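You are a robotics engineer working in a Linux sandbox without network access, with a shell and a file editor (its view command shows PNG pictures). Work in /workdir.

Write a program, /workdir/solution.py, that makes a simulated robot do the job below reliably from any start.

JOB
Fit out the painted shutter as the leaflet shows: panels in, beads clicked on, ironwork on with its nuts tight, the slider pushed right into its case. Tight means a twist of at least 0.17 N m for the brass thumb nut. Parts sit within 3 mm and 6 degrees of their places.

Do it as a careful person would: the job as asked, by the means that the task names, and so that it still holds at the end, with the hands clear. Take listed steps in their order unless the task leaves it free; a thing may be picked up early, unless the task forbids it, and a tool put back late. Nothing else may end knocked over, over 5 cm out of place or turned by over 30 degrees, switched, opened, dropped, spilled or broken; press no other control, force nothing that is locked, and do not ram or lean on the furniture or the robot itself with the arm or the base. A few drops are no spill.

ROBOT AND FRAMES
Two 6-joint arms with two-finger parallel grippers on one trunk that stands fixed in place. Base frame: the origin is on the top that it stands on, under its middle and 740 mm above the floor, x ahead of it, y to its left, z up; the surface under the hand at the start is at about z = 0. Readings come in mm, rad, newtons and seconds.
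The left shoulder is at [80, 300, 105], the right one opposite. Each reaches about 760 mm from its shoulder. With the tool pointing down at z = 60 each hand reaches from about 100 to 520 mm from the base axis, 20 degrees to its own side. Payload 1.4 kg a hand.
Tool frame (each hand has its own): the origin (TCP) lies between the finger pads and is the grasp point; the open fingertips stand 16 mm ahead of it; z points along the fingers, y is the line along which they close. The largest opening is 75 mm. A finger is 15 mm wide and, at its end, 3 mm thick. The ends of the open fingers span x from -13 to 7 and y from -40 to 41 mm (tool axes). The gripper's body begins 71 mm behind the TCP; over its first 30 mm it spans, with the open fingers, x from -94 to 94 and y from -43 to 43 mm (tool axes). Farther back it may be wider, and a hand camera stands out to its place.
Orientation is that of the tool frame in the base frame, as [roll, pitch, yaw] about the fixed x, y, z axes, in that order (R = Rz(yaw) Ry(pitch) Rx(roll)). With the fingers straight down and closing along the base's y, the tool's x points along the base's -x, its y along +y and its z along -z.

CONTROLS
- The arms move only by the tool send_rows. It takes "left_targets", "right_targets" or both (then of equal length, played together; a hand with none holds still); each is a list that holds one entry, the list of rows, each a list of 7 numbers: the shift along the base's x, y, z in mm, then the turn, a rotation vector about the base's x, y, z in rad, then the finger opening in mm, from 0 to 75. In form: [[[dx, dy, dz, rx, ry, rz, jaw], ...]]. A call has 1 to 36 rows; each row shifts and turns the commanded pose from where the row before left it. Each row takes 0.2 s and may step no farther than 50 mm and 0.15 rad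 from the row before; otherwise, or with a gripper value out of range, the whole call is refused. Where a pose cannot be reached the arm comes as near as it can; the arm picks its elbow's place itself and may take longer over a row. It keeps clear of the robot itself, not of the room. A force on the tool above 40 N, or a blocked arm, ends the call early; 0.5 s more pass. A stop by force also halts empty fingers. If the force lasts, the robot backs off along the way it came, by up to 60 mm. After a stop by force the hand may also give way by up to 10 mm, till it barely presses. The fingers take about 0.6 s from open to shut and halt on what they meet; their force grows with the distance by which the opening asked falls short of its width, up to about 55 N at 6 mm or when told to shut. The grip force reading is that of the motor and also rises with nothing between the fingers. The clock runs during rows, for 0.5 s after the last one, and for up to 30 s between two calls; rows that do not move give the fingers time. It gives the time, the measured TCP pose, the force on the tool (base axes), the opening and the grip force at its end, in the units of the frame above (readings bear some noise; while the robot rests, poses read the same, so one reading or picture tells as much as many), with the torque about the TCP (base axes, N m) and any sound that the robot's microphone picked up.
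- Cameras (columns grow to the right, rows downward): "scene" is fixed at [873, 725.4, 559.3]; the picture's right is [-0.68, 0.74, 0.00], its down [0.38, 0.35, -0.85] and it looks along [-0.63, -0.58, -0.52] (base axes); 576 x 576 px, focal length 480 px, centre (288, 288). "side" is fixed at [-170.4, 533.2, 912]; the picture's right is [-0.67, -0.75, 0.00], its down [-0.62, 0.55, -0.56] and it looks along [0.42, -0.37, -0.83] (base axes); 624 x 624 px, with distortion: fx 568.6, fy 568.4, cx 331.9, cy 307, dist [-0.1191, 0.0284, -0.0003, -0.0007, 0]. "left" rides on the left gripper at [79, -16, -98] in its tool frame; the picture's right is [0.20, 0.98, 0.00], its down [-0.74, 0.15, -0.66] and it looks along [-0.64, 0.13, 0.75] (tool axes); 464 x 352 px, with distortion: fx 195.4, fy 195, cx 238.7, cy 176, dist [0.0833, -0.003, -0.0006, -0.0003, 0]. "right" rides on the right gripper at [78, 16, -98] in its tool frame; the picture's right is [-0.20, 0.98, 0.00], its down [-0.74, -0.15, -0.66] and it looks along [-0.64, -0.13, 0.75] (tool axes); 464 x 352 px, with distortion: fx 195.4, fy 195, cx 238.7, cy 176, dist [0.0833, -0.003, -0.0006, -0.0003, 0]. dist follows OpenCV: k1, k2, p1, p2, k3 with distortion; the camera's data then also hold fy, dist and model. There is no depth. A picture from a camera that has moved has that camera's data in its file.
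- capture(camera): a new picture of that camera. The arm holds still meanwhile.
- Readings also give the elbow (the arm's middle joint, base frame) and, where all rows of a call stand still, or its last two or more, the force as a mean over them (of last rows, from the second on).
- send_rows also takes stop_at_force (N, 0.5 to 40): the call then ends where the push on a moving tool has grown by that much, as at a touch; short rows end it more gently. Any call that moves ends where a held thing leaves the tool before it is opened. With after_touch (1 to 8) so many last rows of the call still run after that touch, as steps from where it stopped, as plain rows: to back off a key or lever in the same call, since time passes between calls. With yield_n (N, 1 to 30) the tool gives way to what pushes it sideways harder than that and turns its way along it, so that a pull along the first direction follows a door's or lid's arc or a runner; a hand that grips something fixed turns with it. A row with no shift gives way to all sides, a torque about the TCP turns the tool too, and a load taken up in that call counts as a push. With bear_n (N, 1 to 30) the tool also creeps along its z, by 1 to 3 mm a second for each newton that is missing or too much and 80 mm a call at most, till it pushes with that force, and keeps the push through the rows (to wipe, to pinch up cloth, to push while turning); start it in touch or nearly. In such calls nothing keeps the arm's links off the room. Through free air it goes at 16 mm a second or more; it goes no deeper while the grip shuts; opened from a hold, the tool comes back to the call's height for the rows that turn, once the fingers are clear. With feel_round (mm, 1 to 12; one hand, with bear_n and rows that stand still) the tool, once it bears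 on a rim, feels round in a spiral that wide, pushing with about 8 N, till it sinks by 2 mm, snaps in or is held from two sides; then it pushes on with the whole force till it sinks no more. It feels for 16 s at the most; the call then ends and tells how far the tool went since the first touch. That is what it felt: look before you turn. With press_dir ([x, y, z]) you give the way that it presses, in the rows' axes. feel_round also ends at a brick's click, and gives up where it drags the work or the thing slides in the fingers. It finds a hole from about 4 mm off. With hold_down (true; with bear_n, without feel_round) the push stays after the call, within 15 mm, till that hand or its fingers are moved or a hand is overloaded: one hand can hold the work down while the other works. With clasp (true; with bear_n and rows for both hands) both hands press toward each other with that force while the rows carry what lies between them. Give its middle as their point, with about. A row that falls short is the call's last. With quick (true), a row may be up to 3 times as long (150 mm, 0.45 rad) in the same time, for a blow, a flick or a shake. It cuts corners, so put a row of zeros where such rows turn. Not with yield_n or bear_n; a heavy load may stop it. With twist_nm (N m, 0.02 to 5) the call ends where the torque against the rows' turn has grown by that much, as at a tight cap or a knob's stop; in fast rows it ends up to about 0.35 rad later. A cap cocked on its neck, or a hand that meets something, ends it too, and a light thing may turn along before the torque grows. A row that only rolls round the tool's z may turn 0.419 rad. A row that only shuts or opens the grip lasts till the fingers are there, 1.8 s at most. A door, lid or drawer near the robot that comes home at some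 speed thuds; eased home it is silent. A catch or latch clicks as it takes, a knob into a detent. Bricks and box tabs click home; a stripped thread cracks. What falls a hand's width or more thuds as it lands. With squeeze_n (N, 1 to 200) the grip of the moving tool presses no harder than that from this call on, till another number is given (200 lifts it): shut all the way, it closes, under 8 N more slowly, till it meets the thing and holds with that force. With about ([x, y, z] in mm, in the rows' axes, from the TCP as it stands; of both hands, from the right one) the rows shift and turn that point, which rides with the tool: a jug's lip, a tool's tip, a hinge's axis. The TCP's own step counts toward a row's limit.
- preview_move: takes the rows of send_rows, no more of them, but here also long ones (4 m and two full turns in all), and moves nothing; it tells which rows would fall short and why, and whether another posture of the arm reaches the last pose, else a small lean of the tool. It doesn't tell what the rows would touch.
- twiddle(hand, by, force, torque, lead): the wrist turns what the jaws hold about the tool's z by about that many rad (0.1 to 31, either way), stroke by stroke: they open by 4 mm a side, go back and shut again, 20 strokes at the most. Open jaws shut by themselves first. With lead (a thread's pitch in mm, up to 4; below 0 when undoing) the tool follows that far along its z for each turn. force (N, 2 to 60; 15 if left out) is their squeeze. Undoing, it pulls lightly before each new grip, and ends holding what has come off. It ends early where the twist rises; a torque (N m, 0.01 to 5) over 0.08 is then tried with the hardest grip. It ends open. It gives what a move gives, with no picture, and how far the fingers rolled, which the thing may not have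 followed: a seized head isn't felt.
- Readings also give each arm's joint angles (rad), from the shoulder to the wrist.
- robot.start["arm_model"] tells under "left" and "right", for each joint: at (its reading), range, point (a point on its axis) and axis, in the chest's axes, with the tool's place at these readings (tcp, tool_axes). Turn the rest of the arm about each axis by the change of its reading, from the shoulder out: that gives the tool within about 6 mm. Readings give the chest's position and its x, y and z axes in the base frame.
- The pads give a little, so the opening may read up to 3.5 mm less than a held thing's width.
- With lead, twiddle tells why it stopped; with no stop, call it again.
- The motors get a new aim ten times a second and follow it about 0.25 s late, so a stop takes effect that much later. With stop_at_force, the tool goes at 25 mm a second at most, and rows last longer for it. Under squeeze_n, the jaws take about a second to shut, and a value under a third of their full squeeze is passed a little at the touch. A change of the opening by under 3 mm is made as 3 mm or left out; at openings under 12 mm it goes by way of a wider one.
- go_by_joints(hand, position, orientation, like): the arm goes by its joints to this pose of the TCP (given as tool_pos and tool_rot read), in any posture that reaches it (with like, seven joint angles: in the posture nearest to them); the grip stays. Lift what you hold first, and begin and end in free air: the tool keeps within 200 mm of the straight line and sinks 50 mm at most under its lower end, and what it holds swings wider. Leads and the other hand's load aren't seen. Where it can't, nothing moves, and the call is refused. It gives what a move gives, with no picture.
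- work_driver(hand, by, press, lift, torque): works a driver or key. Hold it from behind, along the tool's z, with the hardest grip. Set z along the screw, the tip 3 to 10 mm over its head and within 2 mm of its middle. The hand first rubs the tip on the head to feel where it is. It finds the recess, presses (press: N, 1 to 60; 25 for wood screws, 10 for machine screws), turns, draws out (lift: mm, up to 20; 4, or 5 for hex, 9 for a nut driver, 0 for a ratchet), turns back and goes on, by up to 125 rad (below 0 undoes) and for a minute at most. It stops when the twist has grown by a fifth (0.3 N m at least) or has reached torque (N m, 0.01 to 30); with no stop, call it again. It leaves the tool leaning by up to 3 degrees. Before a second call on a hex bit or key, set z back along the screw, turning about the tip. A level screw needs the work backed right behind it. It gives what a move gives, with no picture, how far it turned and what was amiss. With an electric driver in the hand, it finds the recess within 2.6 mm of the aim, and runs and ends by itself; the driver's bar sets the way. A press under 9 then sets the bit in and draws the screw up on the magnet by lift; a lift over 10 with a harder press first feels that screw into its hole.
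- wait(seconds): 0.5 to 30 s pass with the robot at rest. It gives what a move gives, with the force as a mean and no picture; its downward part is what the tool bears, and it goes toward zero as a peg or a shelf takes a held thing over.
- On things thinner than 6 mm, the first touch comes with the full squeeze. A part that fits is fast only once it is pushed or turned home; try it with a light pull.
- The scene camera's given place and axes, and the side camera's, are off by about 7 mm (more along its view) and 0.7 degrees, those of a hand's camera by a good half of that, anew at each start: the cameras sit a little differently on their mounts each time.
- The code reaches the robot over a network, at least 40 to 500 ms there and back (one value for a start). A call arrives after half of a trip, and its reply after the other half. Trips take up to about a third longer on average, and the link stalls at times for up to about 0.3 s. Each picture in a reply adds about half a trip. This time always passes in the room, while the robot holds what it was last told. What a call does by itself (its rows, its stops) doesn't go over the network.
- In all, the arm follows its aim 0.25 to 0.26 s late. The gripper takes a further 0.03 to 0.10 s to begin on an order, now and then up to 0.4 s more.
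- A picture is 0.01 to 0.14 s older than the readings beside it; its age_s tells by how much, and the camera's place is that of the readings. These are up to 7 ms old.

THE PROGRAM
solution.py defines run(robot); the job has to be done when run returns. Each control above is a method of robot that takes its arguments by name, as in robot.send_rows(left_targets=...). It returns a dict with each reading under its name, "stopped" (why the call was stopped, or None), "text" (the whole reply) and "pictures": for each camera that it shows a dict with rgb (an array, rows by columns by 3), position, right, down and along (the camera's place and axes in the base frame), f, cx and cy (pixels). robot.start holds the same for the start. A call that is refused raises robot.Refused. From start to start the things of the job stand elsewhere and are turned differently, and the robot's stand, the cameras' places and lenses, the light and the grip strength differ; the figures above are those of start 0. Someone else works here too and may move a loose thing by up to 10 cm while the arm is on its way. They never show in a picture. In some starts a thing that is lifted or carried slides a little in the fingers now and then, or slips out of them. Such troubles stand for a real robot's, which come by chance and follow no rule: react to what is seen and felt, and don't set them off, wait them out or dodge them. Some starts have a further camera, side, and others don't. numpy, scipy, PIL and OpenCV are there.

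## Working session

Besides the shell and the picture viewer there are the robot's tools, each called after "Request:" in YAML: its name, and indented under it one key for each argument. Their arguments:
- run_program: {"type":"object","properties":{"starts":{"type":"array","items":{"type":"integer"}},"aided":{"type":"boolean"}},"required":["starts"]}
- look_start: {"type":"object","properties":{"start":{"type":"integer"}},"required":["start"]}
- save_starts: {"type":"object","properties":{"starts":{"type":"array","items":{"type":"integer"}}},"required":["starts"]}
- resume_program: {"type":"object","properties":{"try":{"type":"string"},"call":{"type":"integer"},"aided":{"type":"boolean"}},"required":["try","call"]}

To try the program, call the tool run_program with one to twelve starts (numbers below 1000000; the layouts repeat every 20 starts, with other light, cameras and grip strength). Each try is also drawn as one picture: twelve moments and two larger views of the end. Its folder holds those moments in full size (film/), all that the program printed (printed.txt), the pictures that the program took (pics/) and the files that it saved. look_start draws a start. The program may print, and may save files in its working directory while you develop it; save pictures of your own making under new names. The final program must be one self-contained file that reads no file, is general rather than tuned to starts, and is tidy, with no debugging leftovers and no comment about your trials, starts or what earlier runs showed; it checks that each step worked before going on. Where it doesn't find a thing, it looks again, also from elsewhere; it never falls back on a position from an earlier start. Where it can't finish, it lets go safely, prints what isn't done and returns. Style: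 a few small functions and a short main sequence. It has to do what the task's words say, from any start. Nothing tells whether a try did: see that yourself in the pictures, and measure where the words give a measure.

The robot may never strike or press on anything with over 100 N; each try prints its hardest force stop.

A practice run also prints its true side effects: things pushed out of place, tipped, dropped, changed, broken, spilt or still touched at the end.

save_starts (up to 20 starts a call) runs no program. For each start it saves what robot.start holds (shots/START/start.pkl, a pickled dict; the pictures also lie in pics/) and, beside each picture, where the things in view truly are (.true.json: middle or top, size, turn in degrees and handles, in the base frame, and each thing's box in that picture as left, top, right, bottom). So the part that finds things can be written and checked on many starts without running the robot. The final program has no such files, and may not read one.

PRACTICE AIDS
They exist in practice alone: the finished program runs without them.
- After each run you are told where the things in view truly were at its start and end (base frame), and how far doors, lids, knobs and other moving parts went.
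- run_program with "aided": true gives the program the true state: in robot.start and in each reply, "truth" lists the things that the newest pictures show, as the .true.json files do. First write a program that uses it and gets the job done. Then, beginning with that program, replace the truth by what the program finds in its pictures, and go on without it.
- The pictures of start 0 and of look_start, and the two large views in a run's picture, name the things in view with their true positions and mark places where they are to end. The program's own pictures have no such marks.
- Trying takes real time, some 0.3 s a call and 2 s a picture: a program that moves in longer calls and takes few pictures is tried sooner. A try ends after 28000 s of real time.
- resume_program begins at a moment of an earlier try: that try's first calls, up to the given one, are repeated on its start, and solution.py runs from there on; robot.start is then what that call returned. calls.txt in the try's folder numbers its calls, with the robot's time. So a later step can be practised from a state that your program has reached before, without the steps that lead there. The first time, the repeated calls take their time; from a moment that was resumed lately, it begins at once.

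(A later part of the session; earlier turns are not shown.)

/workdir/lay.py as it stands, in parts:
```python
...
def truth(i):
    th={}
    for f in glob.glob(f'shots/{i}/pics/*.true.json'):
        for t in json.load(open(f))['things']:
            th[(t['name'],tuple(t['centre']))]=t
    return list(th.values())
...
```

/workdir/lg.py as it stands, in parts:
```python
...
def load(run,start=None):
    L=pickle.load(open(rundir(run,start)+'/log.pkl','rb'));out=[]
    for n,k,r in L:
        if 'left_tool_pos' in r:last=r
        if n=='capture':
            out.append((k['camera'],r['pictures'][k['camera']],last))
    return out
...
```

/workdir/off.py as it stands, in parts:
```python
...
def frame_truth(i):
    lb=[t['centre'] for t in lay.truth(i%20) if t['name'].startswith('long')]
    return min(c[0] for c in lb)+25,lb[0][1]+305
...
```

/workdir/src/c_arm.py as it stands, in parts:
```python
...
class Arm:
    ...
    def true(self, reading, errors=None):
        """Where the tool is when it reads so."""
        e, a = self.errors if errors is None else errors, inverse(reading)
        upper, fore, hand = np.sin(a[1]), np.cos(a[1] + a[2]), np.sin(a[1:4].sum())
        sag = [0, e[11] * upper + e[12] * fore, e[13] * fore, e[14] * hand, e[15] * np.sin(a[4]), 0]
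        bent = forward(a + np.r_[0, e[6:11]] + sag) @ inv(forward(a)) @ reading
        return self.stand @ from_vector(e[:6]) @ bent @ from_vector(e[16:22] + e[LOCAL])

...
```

```bash
cd /workdir && cat src/e_job.py src/dev.py exp/e5.py rp.py t9.py; nproc; free -g
```

```text
# ---------------------------------------------------------------- the job

LEAD = {"panel": 10, "long bead": 5, "short bead": 5, "hinge": 13.5, "case": 13.5, "handle": 13.5, "nut": 10.5}
TUCKED = inverse(shift(270, 0, 200) @ turn(1, -.26) @ DOWN)


class Trouble(Exception):
    """A step did not work out."""


def overlap(a, b):
    return min(p.shape.distance(carry(inv(p.pose) @ q.pose, (q.shape.skin - q.shape.corners.mean(0)) * .7
                                      + q.shape.corners.mean(0))).min() for p, q in ((a, b), (b, a))) < 0


class Job:
    def __init__(self, robot):
        self.robot, self.parts, self.working = robot, [], None
        self.arms = [Arm(robot, "left"), Arm(robot, "right")]

    # ------------------------------------------------------------ getting about

    def station(self, arm, point, radius, height, tilt, roll=0):
        """A tool pose at some radius from the arm's foot, toward a point on the bench."""
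        x, y, _ = carry(inv(arm.stand), (*point, 0))
        return arm.stand @ turn(2, np.arctan2(y, x)) @ spot(radius, 0, height, roll) @ turn(1, -np.radians(tilt)) @ DOWN

    def park(self, arm):
        self.swing(arm, arm.stand @ spot(0, 0, 0, 35 * arm.side) @ shift(210, 0, 150) @ turn(1, -.1) @ DOWN)

    def swing(self, arm, goal, jaw=None):
        """Goes to a pose by the joints, drawn in and up no more than it takes to keep clear of things."""
        ends = inverse(arm.reading()), inverse(arm.aim(goal))
        opening = max(arm.read("gripper_width"), jaw or 0)

        def gap(a):
            return clearance(arm, arm.true(forward(a)), opening, self.parts, arm.held)

        enough, ways = min(14, gap(ends[0]) - 1, gap(ends[1]) - 1), []
        for tuck in (0, .1, .2, .35, .6, 1):
            corners = [ends[0], *(a + tuck * (TUCKED - a) * (0, 1, 1, 1, 1, 0) for a in ends), ends[1]]
            ways.append((min(map(gap, joint_path(corners, .07))), corners))
            if ways[-1][0] >= enough:
                break
        stopped = arm.play(map(forward, joint_path(max(ways, key=lambda way: way[0])[1])), jaw)
        if stopped:
            raise Trouble(stopped)
        arm.settle(goal, 4, 2)

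    def travel(self, arm, goal, jaw=None):
        if self.working not in (arm, None):
            self.park(self.working)
        self.working = arm
        self.swing(arm, arm.leaned(goal), jaw)

    def rise(self, arm, height):
        arm.settle(arm.leaned(shift(0, 0, height) @ arm.tool()), 4, 3)

    # ------------------------------------------------------------ looking

    def look(self, arm, part=None, doubt=None):
        """Takes a picture, and refines the arm's model and the held or given part by it."""
        view = arm.capture()
        arm.mask_hand(view)
        arm.expect(view)
        if arm.held:
            arm.learn(view, self.parts, part=arm.held, part_doubt=spread((2.5, .7, 1.5), (2, 3, 2)), mount=arm.mount,
                      reaches=(8, 5, 3, 2, 2))
        else:
            arm.learn(view, self.parts, part=part, part_doubt=doubt, reaches=(8, 5, 3, 2, 2))
        return view

    def note(self, found):
        """Takes newly seen parts into the list; of those that overlap or are too many, the better seen stay."""
        kept = [p for p in self.parts if p.fitted]
        for part in sorted(found + [p for p in self.parts if not p.fitted], key=lambda p: -p.score):
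            if sum(p.kind == part.kind for p in kept) < len(STEPS[part.kind]) and not any(overlap(part, p) for p in kept):
                kept.append(part)
        self.parts = kept

    def scan(self, view, kinds):
        middle = view.pose[:2, 3] + 180 * view.pose[:2, 2]
        self.note([p for kind in kinds for p in detect(view, kind, middle, 270) if p.whole and p.score > .55])

    def missing(self):
        return [kind for kind in STEPS if sum(p.kind == kind for p in self.parts) < len(STEPS[kind])]

    def survey(self):
        """Finds the shutter, calibrates each arm on it and lists the loose parts."""
        pictures = self.robot.start["pictures"]
        _, shutter = shutter_match([View(pictures[c]) for c in ("scene", "side") if c in pictures], (350, 0), 600, range(-12, 13, 3))
        for arm in self.arms:
            arm.stand = inv(shutter) @ arm.foot
        self.working = self.arms[1]
        for arm in self.arms:
            views, s = [], arm.side
            for point, *pose in (((70, 420 * s), 330, 200, 15), ((120, 200 * s), 330, 200, 15), ((40, 0), 300, 190, 12),
                                 ((-70, 0), 230, 160, 3), ((-40, 260 * s), 200, 150, 0), ((-110, 450 * s), 200, 150, 0)):
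                self.travel(arm, self.station(arm, point, *pose), 75)
                views.append(arm.capture())
            self.calibrate(arm, views)
            for view in views:
                self.scan(view, STEPS)

    def calibrate(self, arm, views):
        arm.calibrate_mount(views)
        for view in views:
            arm.mask_hand(view)
            arm.expect(view)
        _, pose = shutter_match(views[1:4], (0, 0), 330, range(-10, 11, 2))
        arm.stand = inv(pose) @ arm.stand
        for k in (2, 3, 1, 4, 0, 5):
            arm.expect(views[k])
            agreement = arm.learn(views[k], [], reaches=(14, 10, 7, 5, 3, 2, 2))
            say("%.2f" % agreement, end=" ")
        say(arm.errors[:3], np.degrees(arm.errors[3:11]))

    # ------------------------------------------------------------ handling

    def confirm(self, arm, part):
        """Looks at a loose part from near. False if it isn't as expected; the list of parts is then put right."""
        before = part.pose
        view = self.look(arm, part, lying_doubt(part))
        part.score *= inside_score(view, part)
        others = [p for p in self.parts if p is not part]
        rivals = [p for p in detect(view, part.kind, before[:2, 3], 200, [p for p in others if p.fitted])
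                  if not any(overlap(p, q) for q in others)]
        say("  confirm %.2f" % part.score, mm(inv(before) @ part.pose), ["%.2f" % p.score for p in rivals[:3]])
        if rivals and rivals[0].score > max(part.score + .06, .45):
            part.pose, part.score = rivals[0].pose, rivals[0].score
        elif part.score < .45:
            self.parts.remove(part)
            return False
        return min(norm(to_vector(inv(p) @ part.pose) * (1, 1, 1, 50, 50, 50)) for p in variants(part.kind, before)) < 15

    def pick(self, arm, part, grip):
        self.travel(arm, shift(0, 0, 55) @ part.pose @ grip.pose, 75)
        if not self.confirm(arm, part):
            raise Trouble("it was not as expected")
        arm.move(arm.leaned(shift(0, 0, 22) @ part.pose @ grip.pose), jaw=grip.opening, rest=1)
        self.look(arm, part, lying_doubt(part))
        say("  near %.2f" % part.score, part.pose[:3, 3])
        goal = part.pose @ grip.pose
        arm.settle(shift(0, 0, 17) @ goal, 1.2, 3)
        arm.move(goal)
        arm.settle(goal, 1.2, 2)
        say("  at grip", mm(inv(goal) @ arm.tool()), end="")
        width = arm.grip(0)
        say(" width", width, mm(inv(goal) @ arm.tool()))
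        if abs(width - grip.width + 1) > 4:
            arm.grip(grip.opening)
            self.rise(arm, 45)
            raise Trouble("the grip failed")
        self.parts.remove(part)
        part.pose = inv(arm.tool()) @ part.pose
        part.pose[1, 3] = inv(grip.pose)[1, 3]
        arm.held = part
        self.rise(arm, 35)
        self.look(arm)
        say("  held %.2f" % part.score, mm(part.pose @ grip.pose))

    def line_up(self, arm, place, height):
        """Brings the held part to hover exactly over a place."""
        for above, within in ((height + 8, 2), (height, .7), (height, .7)):
            self.look(arm)
            arm.settle(shift(0, 0, above) @ place @ inv(arm.held.pose), within, 4)
            say("  hover %.2f" % arm.held.score, mm(inv(place) @ arm.tool() @ arm.held.pose))

    def release(self, arm, grip):
        part, arm.held = arm.held, None
        part.pose = arm.tool() @ part.pose
        arm.grip(grip.opening)
        self.parts.append(part)
        self.rise(arm, 50)
        arm.grip(75)
        return part

    def put(self, arm, grip, place):
        kind = arm.held.kind
        self.travel(arm, shift(0, 0, LEAD[kind] + 22) @ place @ inv(arm.held.pose))
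        self.line_up(arm, place, LEAD[kind] + 3)
        arm.move(shift(0, 0, -1) @ place @ inv(arm.held.pose), stop_at_force=12)
        say("  down", mm(inv(place) @ arm.tool() @ arm.held.pose), brief(arm))
        arm.play([], rest=3, bear_n=28 if "bead" in kind else 10, feel_round=3, press_dir=[0, 0, -1])
        say("  felt", mm(inv(place) @ arm.tool() @ arm.held.pose), brief(arm))
        self.look(arm)
        say("  seen %.2f" % arm.held.score, mm(inv(place) @ arm.tool() @ arm.held.pose))
        if kind == "nut":
            for _ in range(3):
                arm.call("twiddle", hand=arm.name, by=31, force=20, torque=.25, lead=1)
                say("  twiddled", mm(inv(place) @ arm.tool() @ arm.held.pose), brief(arm))
        part = self.release(arm, grip)
        part.pose = place
        self.look(arm, part, spread(2, 3))
        say("  result %.2f" % part.score, mm(inv(place) @ part.pose))
        part.fitted = True

    def set_down(self, arm, grip, pose):
        self.travel(arm, shift(0, 0, 35) @ pose @ inv(arm.held.pose))
        self.look(arm)
        arm.settle(shift(0, 0, 10) @ pose @ inv(arm.held.pose), 2, 2)
        arm.move(shift(0, 0, -2.5) @ pose @ inv(arm.held.pose), stop_at_force=10)
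        part = self.release(arm, grip)
        part.pose = spot(*pose[:3, 3], heading(part.pose))
        self.look(arm, part, lying_doubt(part))

    def fit(self, kind, place):
        """Brings a part of this kind to its place."""
        for _ in range(6):
            part = min((p for p in self.parts if p.kind == kind and not p.fitted), key=lambda p: norm((p.pose - place)[:2, 3]))
            cost, (arm, grip, pose) = plan(self.arms, part, place, self.parts)
            say(kind, self.robot.n, arm.name, "tilt", grip.tilt, "cost %.1f" % cost, part.pose[:3, 3], "->", pose[:3, 3])
            try:
                self.pick(arm, part, grip)
                if norm((pose - place)[:3, 3]) < 1:
                    return self.put(arm, grip, pose)
                self.set_down(arm, grip, pose)
            except Trouble as trouble:
                say("  trouble:", trouble)




# ======== DEV
import pickle, time, re, os, traceback
np.set_printoptions(precision=1,suppress=True,linewidth=200)
LOG=[];OUT=[]
def say(*a,end='\n'): OUT.append(' '.join(map(str,a))+end)
def mm(T): return '('+' '.join('%.1f'%v for v in to_vector(T)*(1,1,1,57.3,57.3,57.3))+')'
def brief(arm):
    t=[l for l in arm.reply['text'].split('\n') if not re.match(r'(left|right)[_ ](tool|force|moment|grip|joint|elbow)|chest|time_s',l)]
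    return 'F%s w%.1f %s'%(np.array(arm.read('force')),arm.read('gripper_width'),' / '.join(t)[:420])
class Rec:
    def __init__(s,robot):
        s.r=robot; s.Refused=robot.Refused; s.start=robot.start; s.truth=robot.start.get('truth'); s.n=0
        LOG.append(('start',{},robot.start))
    def __getattr__(s,n):
        if n.startswith('__'): raise AttributeError(n)
        def f(**k):
            t=time.time();r=getattr(s.r,n)(**k); r['wall']=time.time()-t; LOG.append((n,k,r)); s.truth=r.get('truth',s.truth); s.n+=1
            return r
        return f
def snap(job):
    d=dict(parts=[(p.kind,p.pose,p.score,p.fitted) for p in job.parts],working=job.working and job.working.name,
      arms=[{k:((v.kind,v.pose) if k=='held' and v else v) for k,v in vars(a).items() if k not in('robot',)} for a in job.arms])
    for a in d['arms']: a['reply']={k:v for k,v in a['reply'].items() if k!='pictures'}
    return pickle.loads(pickle.dumps(d))
def restore(job,d):
    job.parts=[]
    for k,pose,sc,f in d['parts']:
        p=Part(k,pose,sc);p.fitted=f;job.parts.append(p)
    for a,v in zip(job.arms,d['arms']):
        vars(a).update(v)
        if a.held:a.held=Part(*a.held)
        if a.name==d['working']:job.working=a
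SNAPS={};LOOKS=[]
_learn=Arm.learn
def learn(arm,view,parts,**k):
    p=k.get('part');before=p and p.pose.copy();pose0=view.pose.copy()
    a=_learn(arm,view,parts,**k)
    LOOKS.append(dict(n=view.n,arm=arm.name,pose=view.pose.copy(),pose0=pose0,mount=arm.mount,width=view.width,agreement=a,held='mount' in k,before=before,
        part=p and (p.kind,p.pose.copy(),p.score),parts=[(q.kind,q.pose.copy(),q.fitted) for q in parts if q is not p]))
    return a
Arm.learn=learn
_capture=Arm.capture
def capture(arm):
    v=_capture(arm);v.n=getattr(arm.robot,'n',0);return v
Arm.capture=capture
def run(robot):
    R=Rec(robot);t=time.process_time()
    try: main(R)
    except Exception: say(traceback.format_exc());print('CRASH')
    finally:
        say('calls',R.n,'cpu %.0f'%(time.process_time()-t))
        pickle.dump(LOG,open('log.pkl','wb'));open('say.txt','w').write(''.join(OUT));pickle.dump(SNAPS,open('snaps.pkl','wb'));pickle.dump(LOOKS,open('looks.pkl','wb'))
def main(R):
    job=Job(R);job.survey()
    say('missing',job.missing(),[(p.kind[:3],round(p.score,2)) for p in job.parts])
    for kind,k in (('panel',0),('long bead',0),('short bead',3),('hinge',1),('nut',0)):
        SNAPS[R.n]=snap(job)
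        job.fit(kind,STEPS[kind][k])
from off import *
class Run:
    def __init__(s,run,st=None):
        s.d=lg.rundir(run,st);s.L=pickle.load(open(s.d+'/log.pkl','rb'));s.K={k['n']:k for k in pickle.load(open(s.d+'/looks.pkl','rb'))}
    def get(s,n):
        k=s.K[n];v=View(s.L[n][2]['pictures'][k['arm']]);v.pose=k['pose'].copy();v.width=k['width']
        arm=Arm.__new__(Arm);arm.mount=k['mount'];arm.side=1 if k['arm']=='left' else -1;arm.mask_hand(v)
        parts=[]
        for kind,pose,f in k['parts']:
            parts.append(Part(kind,pose));parts[-1].fitted=f
        p=k['part'] and Part(*k['part'])
        return v,parts,p,(k['mount'] if k['held'] else None)
    def index(s):
        print(' '.join('%d:%s%s%.2f'%(n,k['part'][0][:2],'H' if k['held'] else '',k['part'][2]) for n,k in s.K.items() if k['part']))
def detail(v,parts,p,mount,S=2,w=None,size=(620,470),gam=.65,dots=True):
    back=inv(v.pose);scene=[(SHUTTER,back)]+[(q.shape,back@q.pose) for q in parts];which=[0]+[i+1 for i,q in enumerate(parts) if q.fitted]
    c=v.centre
    if p:
        scene.append((p.shape,(back if mount is None else inv(mount))@p.pose));which.append(len(scene)-1)
        if w:c=v.pixels(scene[-1][1][:3,3])
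    S=size[0]/(w or 464);M=np.array([[S,0,size[0]/2-S*c[0]],[0,S,size[1]/2-S*c[1]]])
    im=cv2.warpAffine((255*(v.rgb/255)**gam*(.75+.25*v.free[...,None])).astype(np.uint8),M,size,flags=cv2.INTER_CUBIC)
    for i in which if dots else []:
        pts,nrm,mv,sides,fl=outline(v,*scene[i],scene);u=v.pixels(pts);off,mer=find_edges(v,u,nrm,sides,2)
        for q,o,m,n in zip(u,off,mer,nrm):
            a=tuple(np.rint(M@np.r_[q,1]).astype(int));own=p and i==len(scene)-1
            cv2.circle(im,a,1,((0,255,0) if own else (0,160,255)) if m>.35 else (255,255,0) if m>0 else (255,0,255),-1)
            if m>0 and abs(o)>.7:cv2.line(im,a,tuple(np.rint(M@np.r_[q+o*n,1]).astype(int)),(255,255,255))
    return im
def show(r,ns,path='v/a.png',cols=3,**k):
    lg.sheet([detail(*r.get(n),**k) for n in ns],path,cols=cols,labels=ns)
if __name__=='__main__':
    r=Run(int(sys.argv[1]),int(sys.argv[2]))
    if len(sys.argv)>3: show(r,[int(a) for a in sys.argv[3].split(',')],w=int(sys.argv[4]) if len(sys.argv)>4 else None)
    else: r.index()
def refit(r,n,nominal=True,first=None,reaches=(5,3,2,2)):
    v,parts,p,m=r.get(n);k=r.K[n]
    if nominal:
        for q in parts:
            if q.fitted:q.pose=min((x for pl in STEPS[q.kind] for x in variants(q.kind,pl)),key=lambda x:norm(to_vector(inv(x)@q.pose)*(1,1,1,50,50,50)))
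    p.pose=(k['before'] if first is None else first).copy();v.pose=k['pose0'].copy()
    d=spread((1.5,.5,.6),(1.5,2,1.5)) if m is not None else spread(2,3) if p.pose[2,3]>20 else lying_doubt(p)
    _,a=fit_view(v,np.diag(spread(1.2,.3)**2),parts,p,d,m,reaches)
    return v,parts,p,m,a
from rp import *
r=Run(6,4);ims=[];ns=[29,46,54,59,75,103,134,146,186];first=None
for n in r.K:
    if r.K[n]['part'] is None:continue
    first=(r.K[n]['before'] if first is None else first) if r.K[n]['held'] else None
    v,parts,p,m,a=refit(r,n,first=first);b=r.K[n]['before'] if first is None else first
    print('%d%s:%.2f/%.2f'%(n,'H' if m is not None else '',p.score,a),to_vector(inv(b)@p.pose)*(1,1,1,57,57,57),end='\n' if n in(54,82,114,146,198,165) else ' ')
    if n in ns:ims.append(detail(v,parts,p,m,w=330))
lg.sheet(ims,'v/a.png',cols=3,labels=ns)
2
               total        used        free      shared  buff/cache   available
Mem:               3           0           3           0           0           3
Swap:              0           0           0
```

View /workdir/start0/pics/000_scene.png

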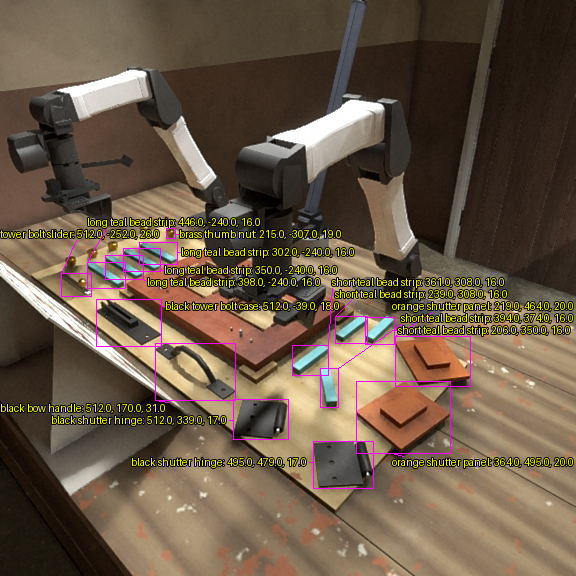

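```bash
cd /workdir && ls runs runs/*6*/ && cat runs/*6*/say.txt 2>/dev/null || find runs -name say.txt; cat lg.py off.py lay.py t6.py t8.py
```

```text
runs:
002_start4
003_start4
004_start0
004_start11
004_start5
005_start1
005_start2
005_start3
006_start4

runs/006_start4/:
calls.txt
film
film.png
log.pkl
looks.pkl
pics
printed.txt
say.txt
snaps.pkl
solution.py
0.78 0.71 0.67 0.54 0.59 0.27 [  0.3 -15.2  -1.8] [-0.1 -1.   1.8  0.4  0.5  0.8 -0.4 -0.1]
0.77 0.70 0.76 0.72 0.62 0.57 [ 5.6 20.8 -0.3] [ 0.  -0.3 -1.4 -0.2  0.9  1.3 -1.4  1.1]
missing [] [('cas', np.float64(0.94)), ('pan', np.float64(0.93)), ('pan', np.float64(0.93)), ('lon', np.float64(0.91)), ('nut', np.float64(0.88)), ('nut', np.float64(0.88)), ('nut', np.float64(0.88)), ('nut', np.float64(0.87)), ('hin', np.float64(0.86)), ('sho', np.float64(0.86)), ('lon', np.float64(0.84)), ('nut', np.float64(0.83)), ('lon', np.float64(0.83)), ('sli', np.float64(0.83)), ('lon', np.float64(0.82)), ('hin', np.float64(0.81)), ('sho', np.float64(0.75)), ('sho', np.float64(0.73)), ('sho', np.float64(0.69)), ('han', np.float64(0.68))]
panel 26 left tilt 0 cost 0.0 [ 35.  381.6   9. ] -> [ 0.  85.  26.5]
  confirm 0.51 (0.0 0.4 0.0 0.0 0.0 -0.1) ['0.51']
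  near 0.60 [ 34.3 381.6   8.9]
  at grip (-0.2 -0.5 0.7 -0.0 0.1 0.1) width 41.2 (0.4 0.5 1.0 -0.1 0.1 -0.0)
  held 0.34 (0.7 -0.2 -1.5 0.8 -0.9 0.3)
  hover 0.22 (0.1 0.2 20.4 -0.1 -0.1 0.2)
  hover 0.13 (0.4 0.2 12.7 0.2 0.1 -0.1)
  hover 0.19 (0.3 0.5 13.0 0.4 -0.2 -0.0)
  down (0.4 1.1 3.9 -0.2 -0.1 0.1) F[ 0.5 -2.6  8.3] w41.2 
  felt (0.3 1.8 1.9 0.2 -1.2 -0.2) F[ 1.1 -2.9 12.7] w41.2 left_mean force: [0.59, -0.6, 7.87] / right_mean force: [-0.52, 0.34, -0.41] / the left tool went since the first touch: [0.0, -0.1, -1.6]
  seen 0.23 (0.3 1.2 2.3 0.0 -0.9 0.1)
  result 0.13 (-0.2 0.1 0.0 -0.8 0.5 -0.5)
long bead 54 right tilt 10 cost 0.1 [  23.  -304.9    9. ] -> [50.  85.  36.5]
  confirm 0.34 (-0.2 -0.3 -0.1 -0.1 -0.0 0.2) ['0.53']
  near 0.29 [  23.  -304.5    8.8]
  at grip (0.6 -0.4 0.7 0.1 -0.1 0.1) width 17.0 (0.4 -0.6 0.8 0.1 -0.1 -0.1)
  held 0.51 (1.6 0.3 -1.6 -1.7 -0.2 0.4)
  hover 0.21 (-0.8 1.2 14.7 0.5 0.5 -0.2)
  hover 0.69 (0.4 0.3 8.1 -0.1 -0.1 0.0)
  hover 0.22 (-0.1 -0.2 8.1 -0.2 0.3 -0.1)
  down (-2.4 -0.1 0.7 -0.1 0.1 -0.2) F[1.3 1.7 7.3] w17.0 
  felt (-0.6 1.0 -1.2 -0.7 -0.5 -0.1) F[-0.4 -1.4  0.9] w17.0 left_mean force: [0.7, 0.61, 0.51] / right_mean force: [0.35, 0.43, 9.36] / the right tool went since the first touch: [0.2, 0.3, -1.6] / heard: snap / stopped in row 3 (right hand): it sank and bears again, or is held from two sides; the commanded pose is now the measured one
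  seen 0.43 (-0.8 -0.3 -0.5 -1.1 -0.7 0.4)
  result 0.55 (0.2 0.0 0.9 1.4 0.1 0.1)
short bead 82 left tilt 0 cost 0.0 [ 34.1 242.7   9. ] -> [  0.  145.   36.5]
  confirm 0.83 (-0.3 0.3 0.1 0.0 -0.0 1.0) ['0.83']
  near 0.68 [ 33.5 243.6   9.1]
  at grip (-0.2 0.4 0.6 -0.1 0.0 -0.0) width 17.0 (-0.2 0.6 0.8 0.0 -0.1 -0.1)
  held 0.52 (-0.1 -0.3 -0.7 0.5 0.1 -0.0)
  hover 0.57 (-0.5 0.5 16.6 -0.1 0.2 -0.2)
  hover 0.47 (-0.5 0.3 7.5 0.1 0.2 0.1)
  hover 0.49 (-0.1 0.9 8.4 0.1 0.1 -0.0)
  down (-0.4 0.2 1.1 0.1 0.5 -0.0) F[-1.4  1.7  7.6] w17.0 
  felt (-2.1 -1.9 1.0 0.6 0.5 -0.5) F[-0.4  3.2  8.6] w17.0 left_mean force: [-0.38, 0.92, 8.54] / right_mean force: [0.63, -0.52, 0.54] / the left tool went since the first touch: [-0.1, -0.2, -0.1]
  seen 0.78 (-0.5 0.1 1.7 0.9 0.4 0.1)
  result 0.63 (0.1 1.2 -0.2 1.0 -0.5 0.3)
hinge 114 left tilt 5 cost 0.1 [155.6 287.2   8.9] -> [103.1 125.   36.5]
  confirm 0.60 (-0.0 -0.8 -0.1 -0.0 0.0 0.0) ['0.59', '0.28', '0.20']
  near 0.55 [154.9 286.2   8.7]
  at grip (-0.4 1.0 -0.4 -0.1 -0.1 0.1) width 15.0 (-0.6 -0.2 0.6 0.1 0.0 -0.0)
  held 0.30 (-0.8 -0.2 -0.6 0.1 0.3 0.1)
  hover 0.22 (0.3 0.3 24.5 0.1 -0.3 0.1)
  hover 0.16 (0.7 0.4 18.1 0.2 -0.4 0.2)
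  hover 0.11 (-1.9 -1.9 16.6 -0.0 -0.0 0.2)
  down (-0.6 -2.7 3.6 -0.2 -0.0 0.0) F[-2.6  1.5  1.6] w15.0 
  felt (-1.2 -2.4 1.5 -0.9 -1.0 0.1) F[-5.1  2.3  7.3] w15.0 left_mean force: [-2.0, 0.69, 6.69] / right_mean force: [0.65, -0.49, 0.58] / the left tool went since the first touch: [0.3, 0.0, -1.3]
  seen 0.06 (1.0 -1.6 1.3 -0.4 2.2 2.3)
  result 0.16 (0.7 -0.5 0.0 0.7 0.3 1.6)
nut 146 right tilt 0 cost 2.7 [ -87.1 -362.9    9. ] -> [ 0.   0.  36.5]
  confirm 0.68 (-0.8 -0.3 0.0 0.0 -0.0 -0.3) ['0.69', '0.01']
  near 0.82 [ -88.3 -363.3    9. ]
  at grip (-0.2 0.5 0.6 0.1 0.2 -0.4) width 22.8 (-0.3 -0.2 0.7 0.1 0.3 -0.3)
  held 0.74 (0.3 0.2 -0.0 -0.5 -0.8 0.3)
nut 165 left tilt 0 cost 0.0 [-0.3  0.  36.5] -> [ 88.3 125.   39.5]
  confirm 0.68 (-0.0 -0.1 0.0 -0.0 0.0 -0.0) ['0.70']
  near 0.73 [-0.4 -0.3 36.5]
  at grip (-0.4 -0.6 -0.1 0.0 -0.2 0.0) width 22.6 (-0.3 0.3 -0.1 -0.2 -0.1 0.0)
  held 0.57 (-0.4 -0.3 0.1 0.7 -0.5 -0.0)
  hover 0.74 (-0.3 -0.8 21.2 -0.1 0.1 -0.1)
  hover 0.65 (-0.2 -0.6 13.5 -0.2 0.0 -0.1)
  hover 0.63 (0.2 -0.5 13.4 0.1 -0.2 0.2)
  down (0.1 -0.3 6.2 -0.3 -0.2 0.2) F[-2.2  2.8 -0.9] w22.5 stopped in row 1 (left hand): the force on the tool changed by as much as was asked; the commanded pose now lies on the row's line, as far along as the tool got
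  felt (0.8 1.1 4.2 -0.7 -0.5 0.0) F[ 2.2 -0.3  8.7] w22.2 left_mean force: [0.04, 0.98, 8.12] / right_mean force: [0.04, -0.02, 0.0] / the left tool went since the first touch: [-0.1, 0.1, -1.4]
  seen 0.63 (1.1 0.8 6.0 -0.2 -1.1 0.0)
  twiddled (-1.3 0.2 7.2 -0.5 3.5 -166.0) F[-0.5  0.8 -0.2] w35.7 left_mean force: [-0.2, -0.12, 0.37] / right_mean force: [0.02, -0.15, 0.27] / fingers rolled: 18.675 / strokes: 7
  twiddled (-1.4 0.1 7.4 -0.8 2.9 -163.4) F[ 1.7 -0.8 -0.2] w35.7 left_mean force: [1.11, -0.82, 0.31] / right_mean force: [0.34, 0.09, -0.09] / fingers rolled: 15.708 / strokes: 6
  twiddled (0.7 -1.6 5.8 0.7 1.8 -32.3) F[-0.4  1.1 -0.1] w55.5 left_mean force: [-1.09, 0.63, -0.07] / right_mean force: [-0.08, 0.1, -0.02] / fingers rolled: 4.835 / strokes: 4 / stopped: the twist at the wrist rose to the torque asked for
  result 0.67 (0.2 0.2 1.0 -0.2 -0.1 -0.1)
calls 198 cpu 48
import pickle,cv2,numpy as np,glob
def rundir(run,start=None):
    return glob.glob(f'/workdir/runs/{run:03d}_start{"*" if start is None else start}')[0]
def load(run,start=None):
    L=pickle.load(open(rundir(run,start)+'/log.pkl','rb'));out=[]
    for n,k,r in L:
        if 'left_tool_pos' in r:last=r
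        if n=='capture':
            out.append((k['camera'],r['pictures'][k['camera']],last))
    return out
def sheet(ims,path,cols=4,s=1,labels=None,flip=True):
    t=[]
    for i,im in enumerate(ims):
        im=np.ascontiguousarray(im[::-1,::-1,::-1] if flip else im[:,:,::-1])
        if s!=1: im=cv2.resize(im,None,fx=s,fy=s,interpolation=cv2.INTER_CUBIC if s>1 else cv2.INTER_AREA)
        cv2.putText(im,str(labels[i] if labels else i),(5,22),0,.7,(0,255,255),2);t.append(im)
    while len(t)%cols:t.append(t[0]*0)
    cv2.imwrite(path,np.vstack([np.hstack(t[k:k+cols]) for k in range(0,len(t),cols)]))
def crops(items,path,cols=3,size=(640,480),gam=.65):
    t=[]
    for im,x,y,w in items:
        im=im[::-1,::-1,::-1];h=w*size[1]/size[0];s=size[0]/w
        c=cv2.warpAffine(np.ascontiguousarray(im),np.array([[s,0,-s*(x-w/2)],[0,s,-s*(y-h/2)]]),size,flags=cv2.INTER_CUBIC)
        t.append((255*(c/255.)**gam).astype(np.uint8))
    while len(t)%cols:t.append(t[0]*0)
    cv2.imwrite(path,np.vstack([np.hstack(t[k:k+cols]) for k in range(0,len(t),cols)]))
import sys,pickle,time,types
sys.path.insert(0,'/workdir')
import lg,lay
src=''.join(open(f'/workdir/src/{n}.py').read() for n in ('a_model','b_vision','c_arm','d_plan'))
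exec(compile(src,'src','exec'))
np.set_printoptions(precision=1,suppress=True,linewidth=170)
class Fake:
    def __init__(s,start): s.start=start
    def capture(s,camera): return {'pictures':{camera:s.pic}}
def survey(run,start):
    L=pickle.load(open(lg.rundir(run,start)+'/log.pkl','rb'));R=Fake(L[0][2])
    arms={n:Arm(R,n) for n in('left','right')};views={'left':[],'right':[],'scene':[]}
    for n,k,r in L:
        if 'left_tool_pos' in r:last=r
        if n=='capture':
            c=k['camera'];R.pic=r['pictures'][c]
            if c in arms: arms[c].reply=last;views[c].append(arms[c].capture())
            else: views[c].append(View(R.pic))
    return R,arms,views
def frame_truth(i):
    lb=[t['centre'] for t in lay.truth(i%20) if t['name'].startswith('long')]
    return min(c[0] for c in lb)+25,lb[0][1]+305
def overlay(view,parts=(),s=2,held=None,mount=None,shutter=True):
    im=cv2.resize((255*(view.rgb/255)**.75).astype(np.uint8),None,fx=s,fy=s,interpolation=cv2.INTER_CUBIC)
    back=inv(view.pose);scene=[(SHUTTER,back)]+[(p.shape,back@p.pose) for p in parts]
    if held is not None: scene.append((held.shape,inv(mount)@held.pose))
    for k,(sh,po) in enumerate(scene):
        if k==0 and not shutter: continue
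        pts=outline(view,sh,po,scene)[0]
        for u in (view.pixels(pts)+.5)*s-.5:
            cv2.circle(im,(int(round(u[0])),int(round(u[1]))),0 if s<3 else 1,(0,255,0) if k==0 else (255,0,255),-1)
    return im
import glob,json,collections,numpy as np,cv2
def truth(i):
    th={}
    for f in glob.glob(f'shots/{i}/pics/*.true.json'):
        for t in json.load(open(f))['things']:
            th[(t['name'],tuple(t['centre']))]=t
    return list(th.values())
if __name__=='__main__':
  tiles=[]
  for i in range(20):
    T=truth(i)
    S=0.34
    im=np.full((240,520,3),255,np.uint8)
    P=lambda x,y:(int(260-y*S),int(220-x*S))
    for y in (300,-300):
        cv2.circle(im,P(60,y),5,(0,0,0),-1); cv2.circle(im,P(60,y),int(500*S),(200,200,200),1)
    for t in T:
        c=np.array(t['centre'][:2]);a=np.radians(t['yaw']);R=np.array([[np.cos(a),-np.sin(a)],[np.sin(a),np.cos(a)]])
        q=[c+R@(np.array(t['size'][:2])*k/2) for k in np.array([[1,1],[1,-1],[-1,-1],[-1,1]])]
        col={'ora':(0,120,255),'bla':(0,0,0),'lon':(200,200,0),'sho':(200,200,0),'tow':(120,120,120),'bra':(0,200,200)}[t['name'][:3]]
        cv2.polylines(im,[np.array([P(*p) for p in q])],True,col,1)
    cv2.putText(im,str(i),(5,20),0,.7,(0,0,255),2);cv2.rectangle(im,(0,0),(519,239),(0,0,0))
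    tiles.append(im)
    print(i,[(int(t['centre'][0]),int(t['centre'][1]),int(t['yaw'])) for t in T if t['name'][:3] in('lon','bra','tow')], [t['tilt'] for t in T if t['tilt']])
  cv2.imwrite('v/lay.png',np.vstack([np.hstack(tiles[k:k+4]) for k in range(0,20,4)]))
from t3 import *
NAMES={'ora':'panel','lon':'long bead','sho':'short bead','tow':'slider','bra':'nut'}
def true_parts(st):
    fx,fy=frame_truth(st);out=[]
    for t in lay.truth(st%20):
        n=t['name'];k=NAMES.get(n[:3]) or n.split()[-1]
        out.append((k,t['centre'][0]-fx,t['centre'][1]-fy,t['yaw']))
    return out
if __name__=='__main__':
  st=int(sys.argv[1]);R,arms,views=calib(4,st,False);T=true_parts(st)
  for i,v in enumerate(views['left']+views['right']):
    t=time.time();out=[]
    mid=v.pose[:2,3]+v.pose[:2,2]*200
    for kind in PLANS:
        for p in detect(v,kind,mid,280):
            if p.score<.3 or not p.whole:continue
            d,a=min([(np.hypot(x-p.pose[0,3],y-p.pose[1,3]),(heading(p.pose)-yaw+180)%360-180) for k,x,y,yaw in T if k==kind])
            out.append('%s %.2f %s'%(kind[:5],p.score,'ok%.1f/%.0f'%(d,a) if d<8 else 'X(%d,%d)'%tuple(p.pose[:2,3])))
    if out:print(i,'%.1fs'%(time.time()-t),'; '.join(out))
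from off import *
from t6 import true_parts
for st in map(int,sys.argv[1:]):
    S=pickle.load(open(f'shots/{st}/start.pkl','rb'));R=Fake(S);arms=[Arm(R,n) for n in('left','right')]
    fx,fy=frame_truth(st)
    for a in arms:a.stand=shift(-fx,-fy,0)@a.foot
    parts=[Part(k,spot(x,y,ground(shift(x,y,0)),yaw+(90 if k=='short bead' else 0))) for k,x,y,yaw in true_parts(st)]
    parts+=[Part('nut',spot(x,-418,9)) for x in(-25,31,87,143)]
    out=[];t=time.time()
    for kind,places in STEPS.items():
        for place in places:
            p=min((p for p in parts if p.kind==kind and not p.fitted),key=lambda p:norm(p.pose[:2,3]-place[:2,3]))
            o=kind[:2]
            for k in range(3):
                c,m=plan(arms,p,place,parts)
                if m is None:o+=' NONE';break
                arm,g,pose=m;p.pose=pose;o+=' %s%d:%.1f'%(arm.name[0].upper(),g.tilt,c)
                if norm(pose[:3,3]-place[:3,3])<1:break
                o+='@(%d,%d)'%tuple(pose[:2,3])
            p.pose=place;p.fitted=True
            if c>1.5 or k:out.append(o)
    print(st,fy,'%.0fs'%(time.time()-t),' | '.join(out))
```

```bash
cd /workdir && python t9.py
```

```text
29:0.82/0.84 [-0.1  0.6  0.2 -0.1  0.   0.1] 31:0.85/0.72 [-0.2  0.5  0.1 -0.1 -0.   0.2] 38H:0.60/0.82 [-0.3  0.6  0.3  0.   0.1  0.2] 40H:0.71/0.79 [-0.3  0.7  0.6  0.3 -0.2  0.1] 43H:0.71/0.70 [-0.3  0.7  0.6  0.3 -0.2  0.2] 46H:0.55/0.76 [-0.5  0.7  1.1  0.7  0.9  0.1] 49H:0.50/0.74 [ 0.2  1.2  0.8  1.1  0.9 -0. ] 54:0.59/0.76 [-0.1  0.3  1.  -1.1  0.4 -0.3]
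57:0.82/0.77 [-0.2  0.1 -0.1 -0.1 -0.   0.1] 59:0.57/0.72 [ 0.7  0.2 -0.1  0.   0.2 -0.2] 66H:0.39/0.72 [-0.2  0.7  0.3  1.   0.5 -0.2] 69H:0.57/0.81 [-1.8  0.2 -0.  -0.3  0.2 -0.1] 71H:0.48/0.80 [-1.5  0.5  0.1  0.2 -0.1  0.1] 75H:0.41/0.78 [-0.7  0.5  0.1  0.5 -1.2  0.3] 78H:0.61/0.76 [-1.7  0.2  0.1 -0.5  1.5  0.2] 82:0.77/0.81 [-0.5  0.   2.1 -0.   0.6  0.1]
85:0.85/0.78 [-0.9  0.6  0.1  0.  -0.   1. ] 87:0.82/0.77 [-0.6  0.5  0.1  0.1 -0.1  0.1] 94H:0.76/0.78 [ 0.3 -0.5 -0.  -0.2 -0.8  0. ] 96H:0.80/0.75 [ 0.1 -0.6 -0.  -0.8 -0.1  0. ] 98H:0.74/0.76 [ 0.  -0.8 -0.  -1.1  0.1 -0.1] 103H:0.59/0.76 [ 0.1 -0.5  0.1 -0.6 -0.2  0.3] 110H:0.61/0.66 [ 0.5 -0.5  0.3 -0.5 -1.6  0.5] 114:0.74/0.83 [-0.3  1.1  1.4  2.7 -0.8  0.2]
116:0.75/0.70 [ 0.2 -1.3 -0.1  0.  -0.   0.1] 118:0.70/0.55 [ 1.1 -0.2 -0.2  0.1 -0.   0.2] 124H:0.51/0.60 [ 0.8 -0.2  0.3 -0.1 -0.7  0.8] 126H:0.45/0.75 [ 0.6 -0.   0.3 -0.1 -0.8  0.8] 129H:0.40/0.71 [ 0.4 -0.3  0.6 -0.6 -0.7  0. ] 134H:0.39/0.69 [ 0.3 -0.2  0.3  0.  -1.3  0.6] 141H:0.39/0.66 [-0.3 -0.9  1.3 -2.3  3.5  0.9] 146:0.61/0.78 [ 0.8 -0.2 -1.1  1.  -2.4  1.1]
149:0.74/0.71 [-0.4 -0.1  0.1  0.  -0.  -0.5] 151:0.81/0.66 [ 0.5  0.  -0.   0.  -0.  -0.1] 157H:0.83/0.71 [-0.3  0.3 -0.2  0.5  0.5 -0. ] 159H:0.83/0.71 [-0.4  0.5 -0.1  0.8  1.  -0. ] 165:0.86/0.75 [-0.5 -0.1 -0.  -1.1  0.8  0. ]
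168:0.81/0.76 [-0.5 -0.3  0.4 -1.4  2.3 -0. ] 170:0.75/0.72 [-0.3 -0.3  0.5 -2.1  0.8  0. ] 179H:0.82/0.76 [ 1.1  0.3 -0.   0.5 -1.3  0. ] 181H:0.80/0.70 [ 1.   0.4 -0.1  0.5 -1.1  0. ] 184H:0.69/0.71 [ 0.7 -0.2 -0.1 -0.5 -0.6  0. ] 186H:0.72/0.67 [ 0.8 -0.1  0.  -0.  -0.8 -0. ] 191H:0.74/0.65 [ 1.9  0.8  0.2  0.5 -1.4 -0. ] 198:0.71/0.76 [ 0.1  0.3  1.9  0.4 -3.1 -0.2]
```

View /workdir/v/a.png

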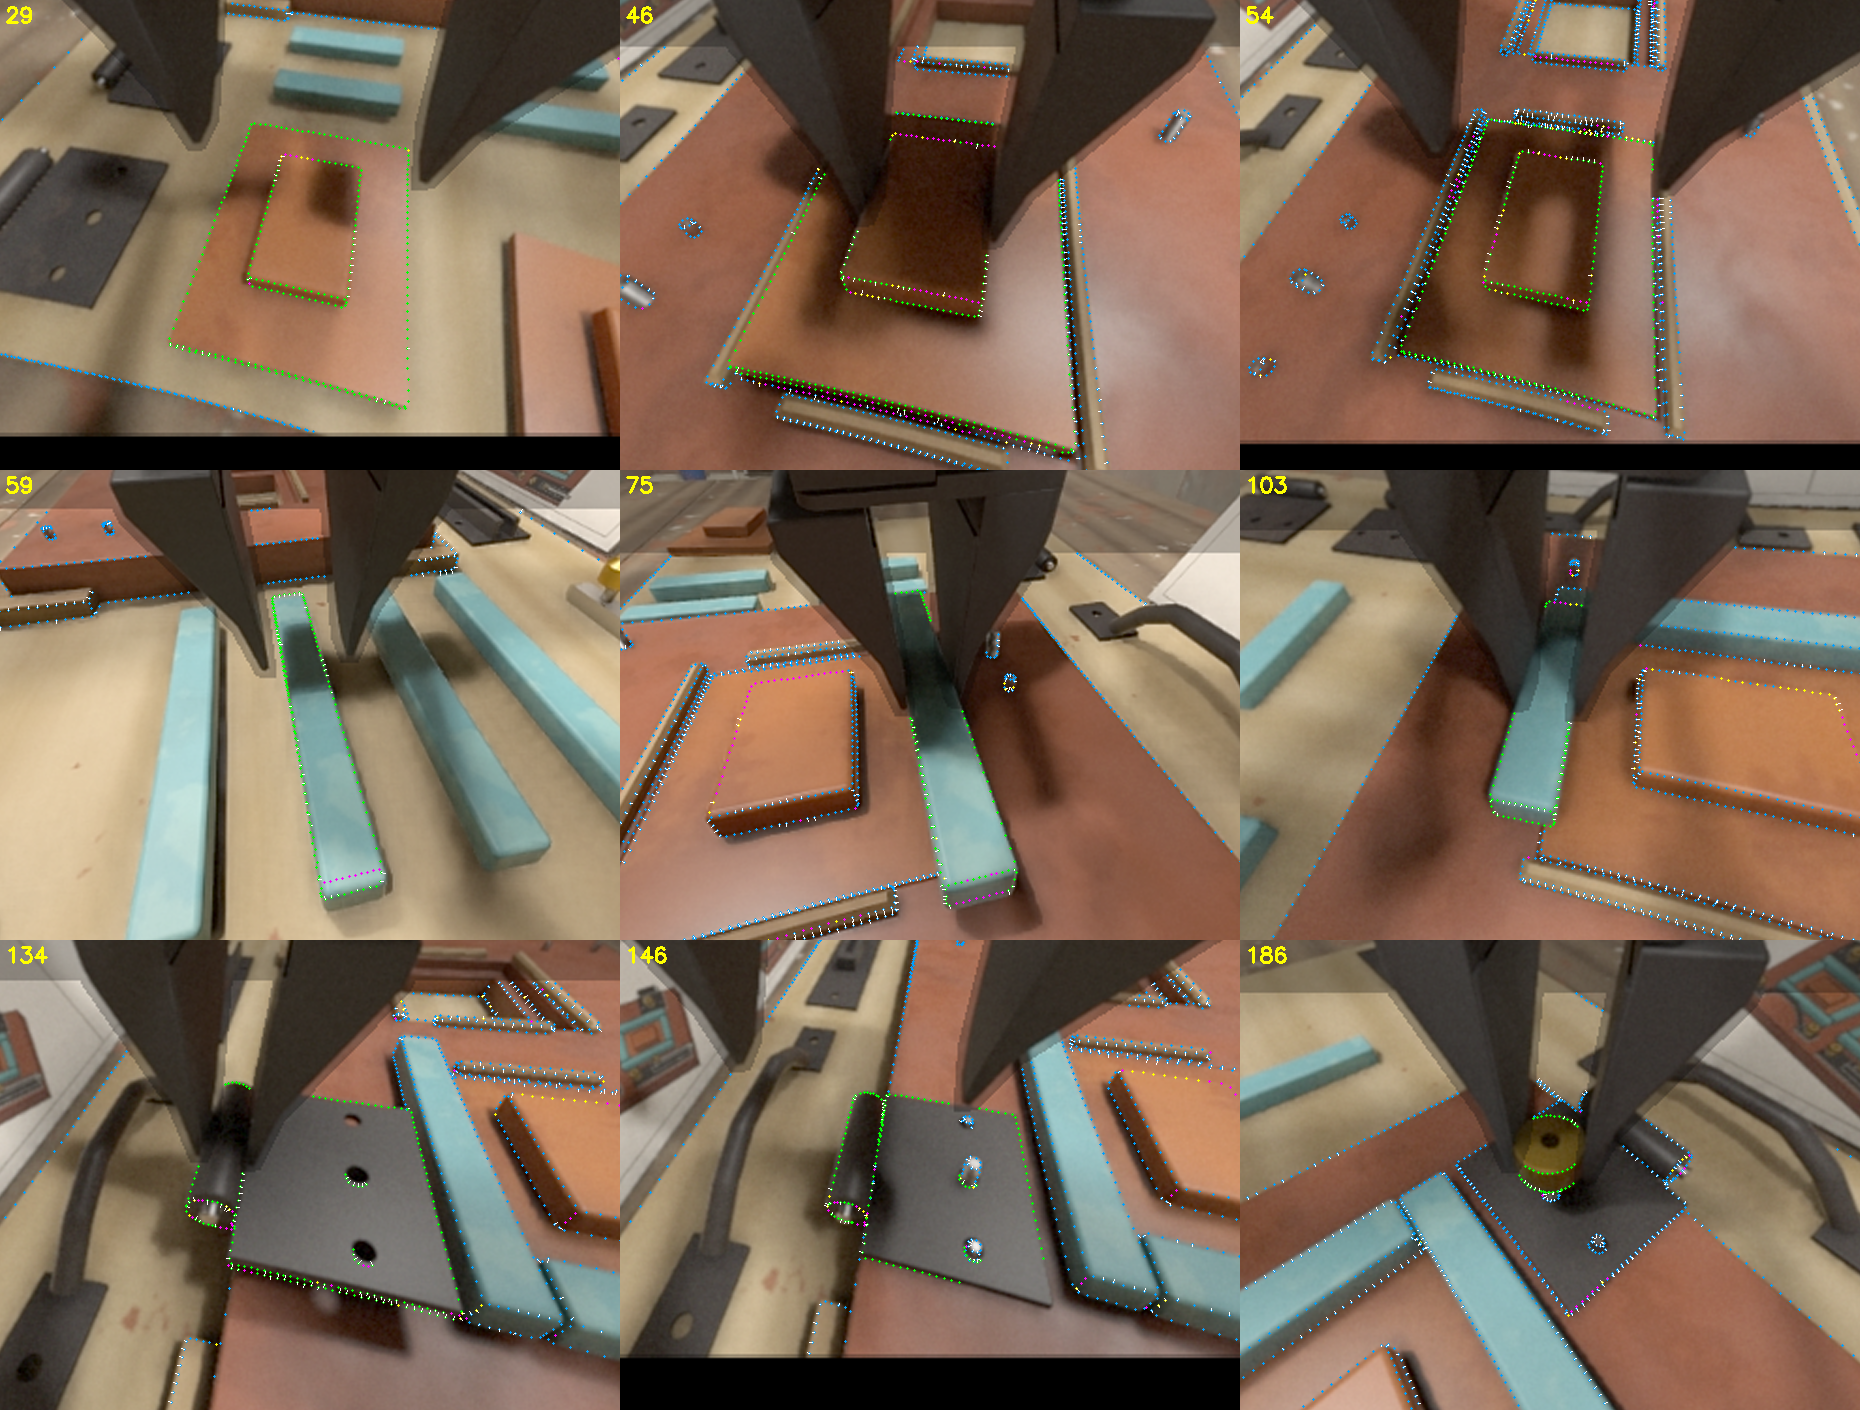

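```bash
cd /workdir && python - <<'E'
import lay,json
for i in range(20):
    T=lay.truth(i)
    from off import frame_truth
    fx,fy=frame_truth(i)
    print(i,(fx,fy),[(t['name'][:5],int(t['centre'][0]-fx),int(t['centre'][1]-fy),int(t['centre'][2]),int(t['yaw']),t['tilt']) for t in T if t['tilt']])
print(json.dumps(lay.truth(2)[0]))
print([t for t in lay.truth(2) if t['tilt']])
E
cat runs/006_start4/calls.txt | tail -22; cat exp/e4.py 2>/dev/null | head -30; ls runs/005_start2/pics | head -30
```

```text
0 (327.0, 65.0) []
1 (327.0, 15.0) []
2 (327.0, 65.0) [('short', -163, 122, 9, -153, 90)]
3 (327.0, 115.0) [('short', -171, 183, 12, -29, 11)]
4 (327.0, -35.0) []
5 (327.0, -235.0) [('short', -160, 185, 13, 13, 21)]
6 (327.0, 65.0) []
7 (327.0, 15.0) []
8 (327.0, 115.0) []
9 (327.0, 65.0) []
10 (327.0, -35.0) [('orang', 36, 461, 19, 66, 7)]
11 (277.0, 165.0) []
12 (327.0, -35.0) []
13 (327.0, -35.0) []
14 (327.0, 65.0) []
15 (277.0, 115.0) []
16 (327.0, 15.0) [('orang', 31, 487, 17, -80, 5), ('short', -173, 203, 12, 144, 10)]
17 (327.0, -235.0) [('orang', 43, 476, 17, -113, 6), ('short', -187, 166, 12, -81, 7)]
18 (327.0, 115.0) []
19 (327.0, 65.0) [('short', -167, 155, 9, 7, 90)]
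{"name": "orange shutter panel", "centre": [239.0, 447.0, 20.0], "size": [110.0, 90.0, 22.0], "yaw": -90.0, "tilt": 0, "foot_top_z": [9.0, 31.0]}
[{'name': 'short teal bead strip', 'centre': [164.0, 187.0, 9.0], 'size': [18.0, 80.0, 14.0], 'yaw': -153.0, 'tilt': 90, 'foot_top_z': [0.0, 18.0]}]
177 298.8 s send_rows
178 299.8 s send_rows
179 299.9 s capture
180 302.2 s send_rows
181 302.3 s capture
182 303.5 s send_rows
183 304.5 s send_rows
184 304.6 s capture
185 305.9 s send_rows
186 306.0 s capture
187 307.2 s send_rows
188 308.3 s send_rows
189 309.8 s send_rows
190 326.9 s send_rows
191 327.0 s capture
192 389.1 s twiddle
193 450.8 s twiddle
194 495.3 s twiddle
195 496.3 s send_rows
196 497.5 s send_rows
197 498.7 s send_rows
198 498.8 s capture
def main(R):
    rng=np.random.default_rng(1)
    arm=Arm(R,'right');arm.call('wait',seconds=.5)
    global SHIVER
    S0=SHIVER.copy()
    for base in (shift(400,50,110)@DOWN,shift(230,100,110)@turn(2,1.3)@DOWN):
      for scale in (0,1,2):
        SHIVER=S0*scale
        arm.play([base@shift(20,20,-20)]);arm.play([base]);out=[]
        for k in range(4):
            goal=arm.foot@base@from_vector(rng.normal(size=6)*spread(1.5,.5))
            out.append(' '.join('%.1f'%arm.settle(goal,0,1) for _ in range(4)))
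        print(scale,' | '.join(out))
      g=arm.tool();SHIVER=S0
      o=[]
      for dz in (10,10,10,-10,-10):
          g=shift(0,0,-dz)@g;arm.move(g);o.append(to_vector(inv(shift(*g[:3,3]))@arm.tool()@inv(g)@shift(*g[:3,3]))*(1,1,1,57,57,57))
      print(np.array(o[:4]).round(1).tolist())
000_left.json
000_left.png
000_right.json
000_right.png
000_scene.json
000_scene.png
000_side.json
000_side.png
```

```bash
cd /workdir && python - <<'E'
import json,glob,cv2,numpy as np
t=[]
for st in (2,19,5,3,16,17):
    for f in sorted(glob.glob(f'shots/{st}/pics/*.true.json')):
        for th in json.load(open(f))['things']:
            if th['tilt'] and th['name'].startswith('short'):
                im=cv2.imread(f.replace('.true.json','.png'));b=th.get('box');print(st,f,b)
                cx,cy=(b[0]+b[2])/2,(b[1]+b[3])/2;s=4
                c=cv2.warpAffine(im,np.array([[s,0,200-s*cx],[0,s,150-s*cy]]),(400,300),flags=cv2.INTER_CUBIC)
                c=(255*(c/255.)**.65).astype(np.uint8);cv2.putText(c,f'{st} '+f.split('_')[-1][:5],(5,20),0,.6,(0,255,255),2);t.append(c)
while len(t)%4:t.append(t[0]*0)
cv2.imwrite('v/a.png',np.vstack([np.hstack(t[k:k+4]) for k in range(0,len(t),4)]))
E
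```

```text
2 shots/2/pics/000_left.true.json NoneTraceback (most recent call last):
  File "<stdin>", line 8, in <module>
TypeError: 'NoneType' object is not subscriptable
```

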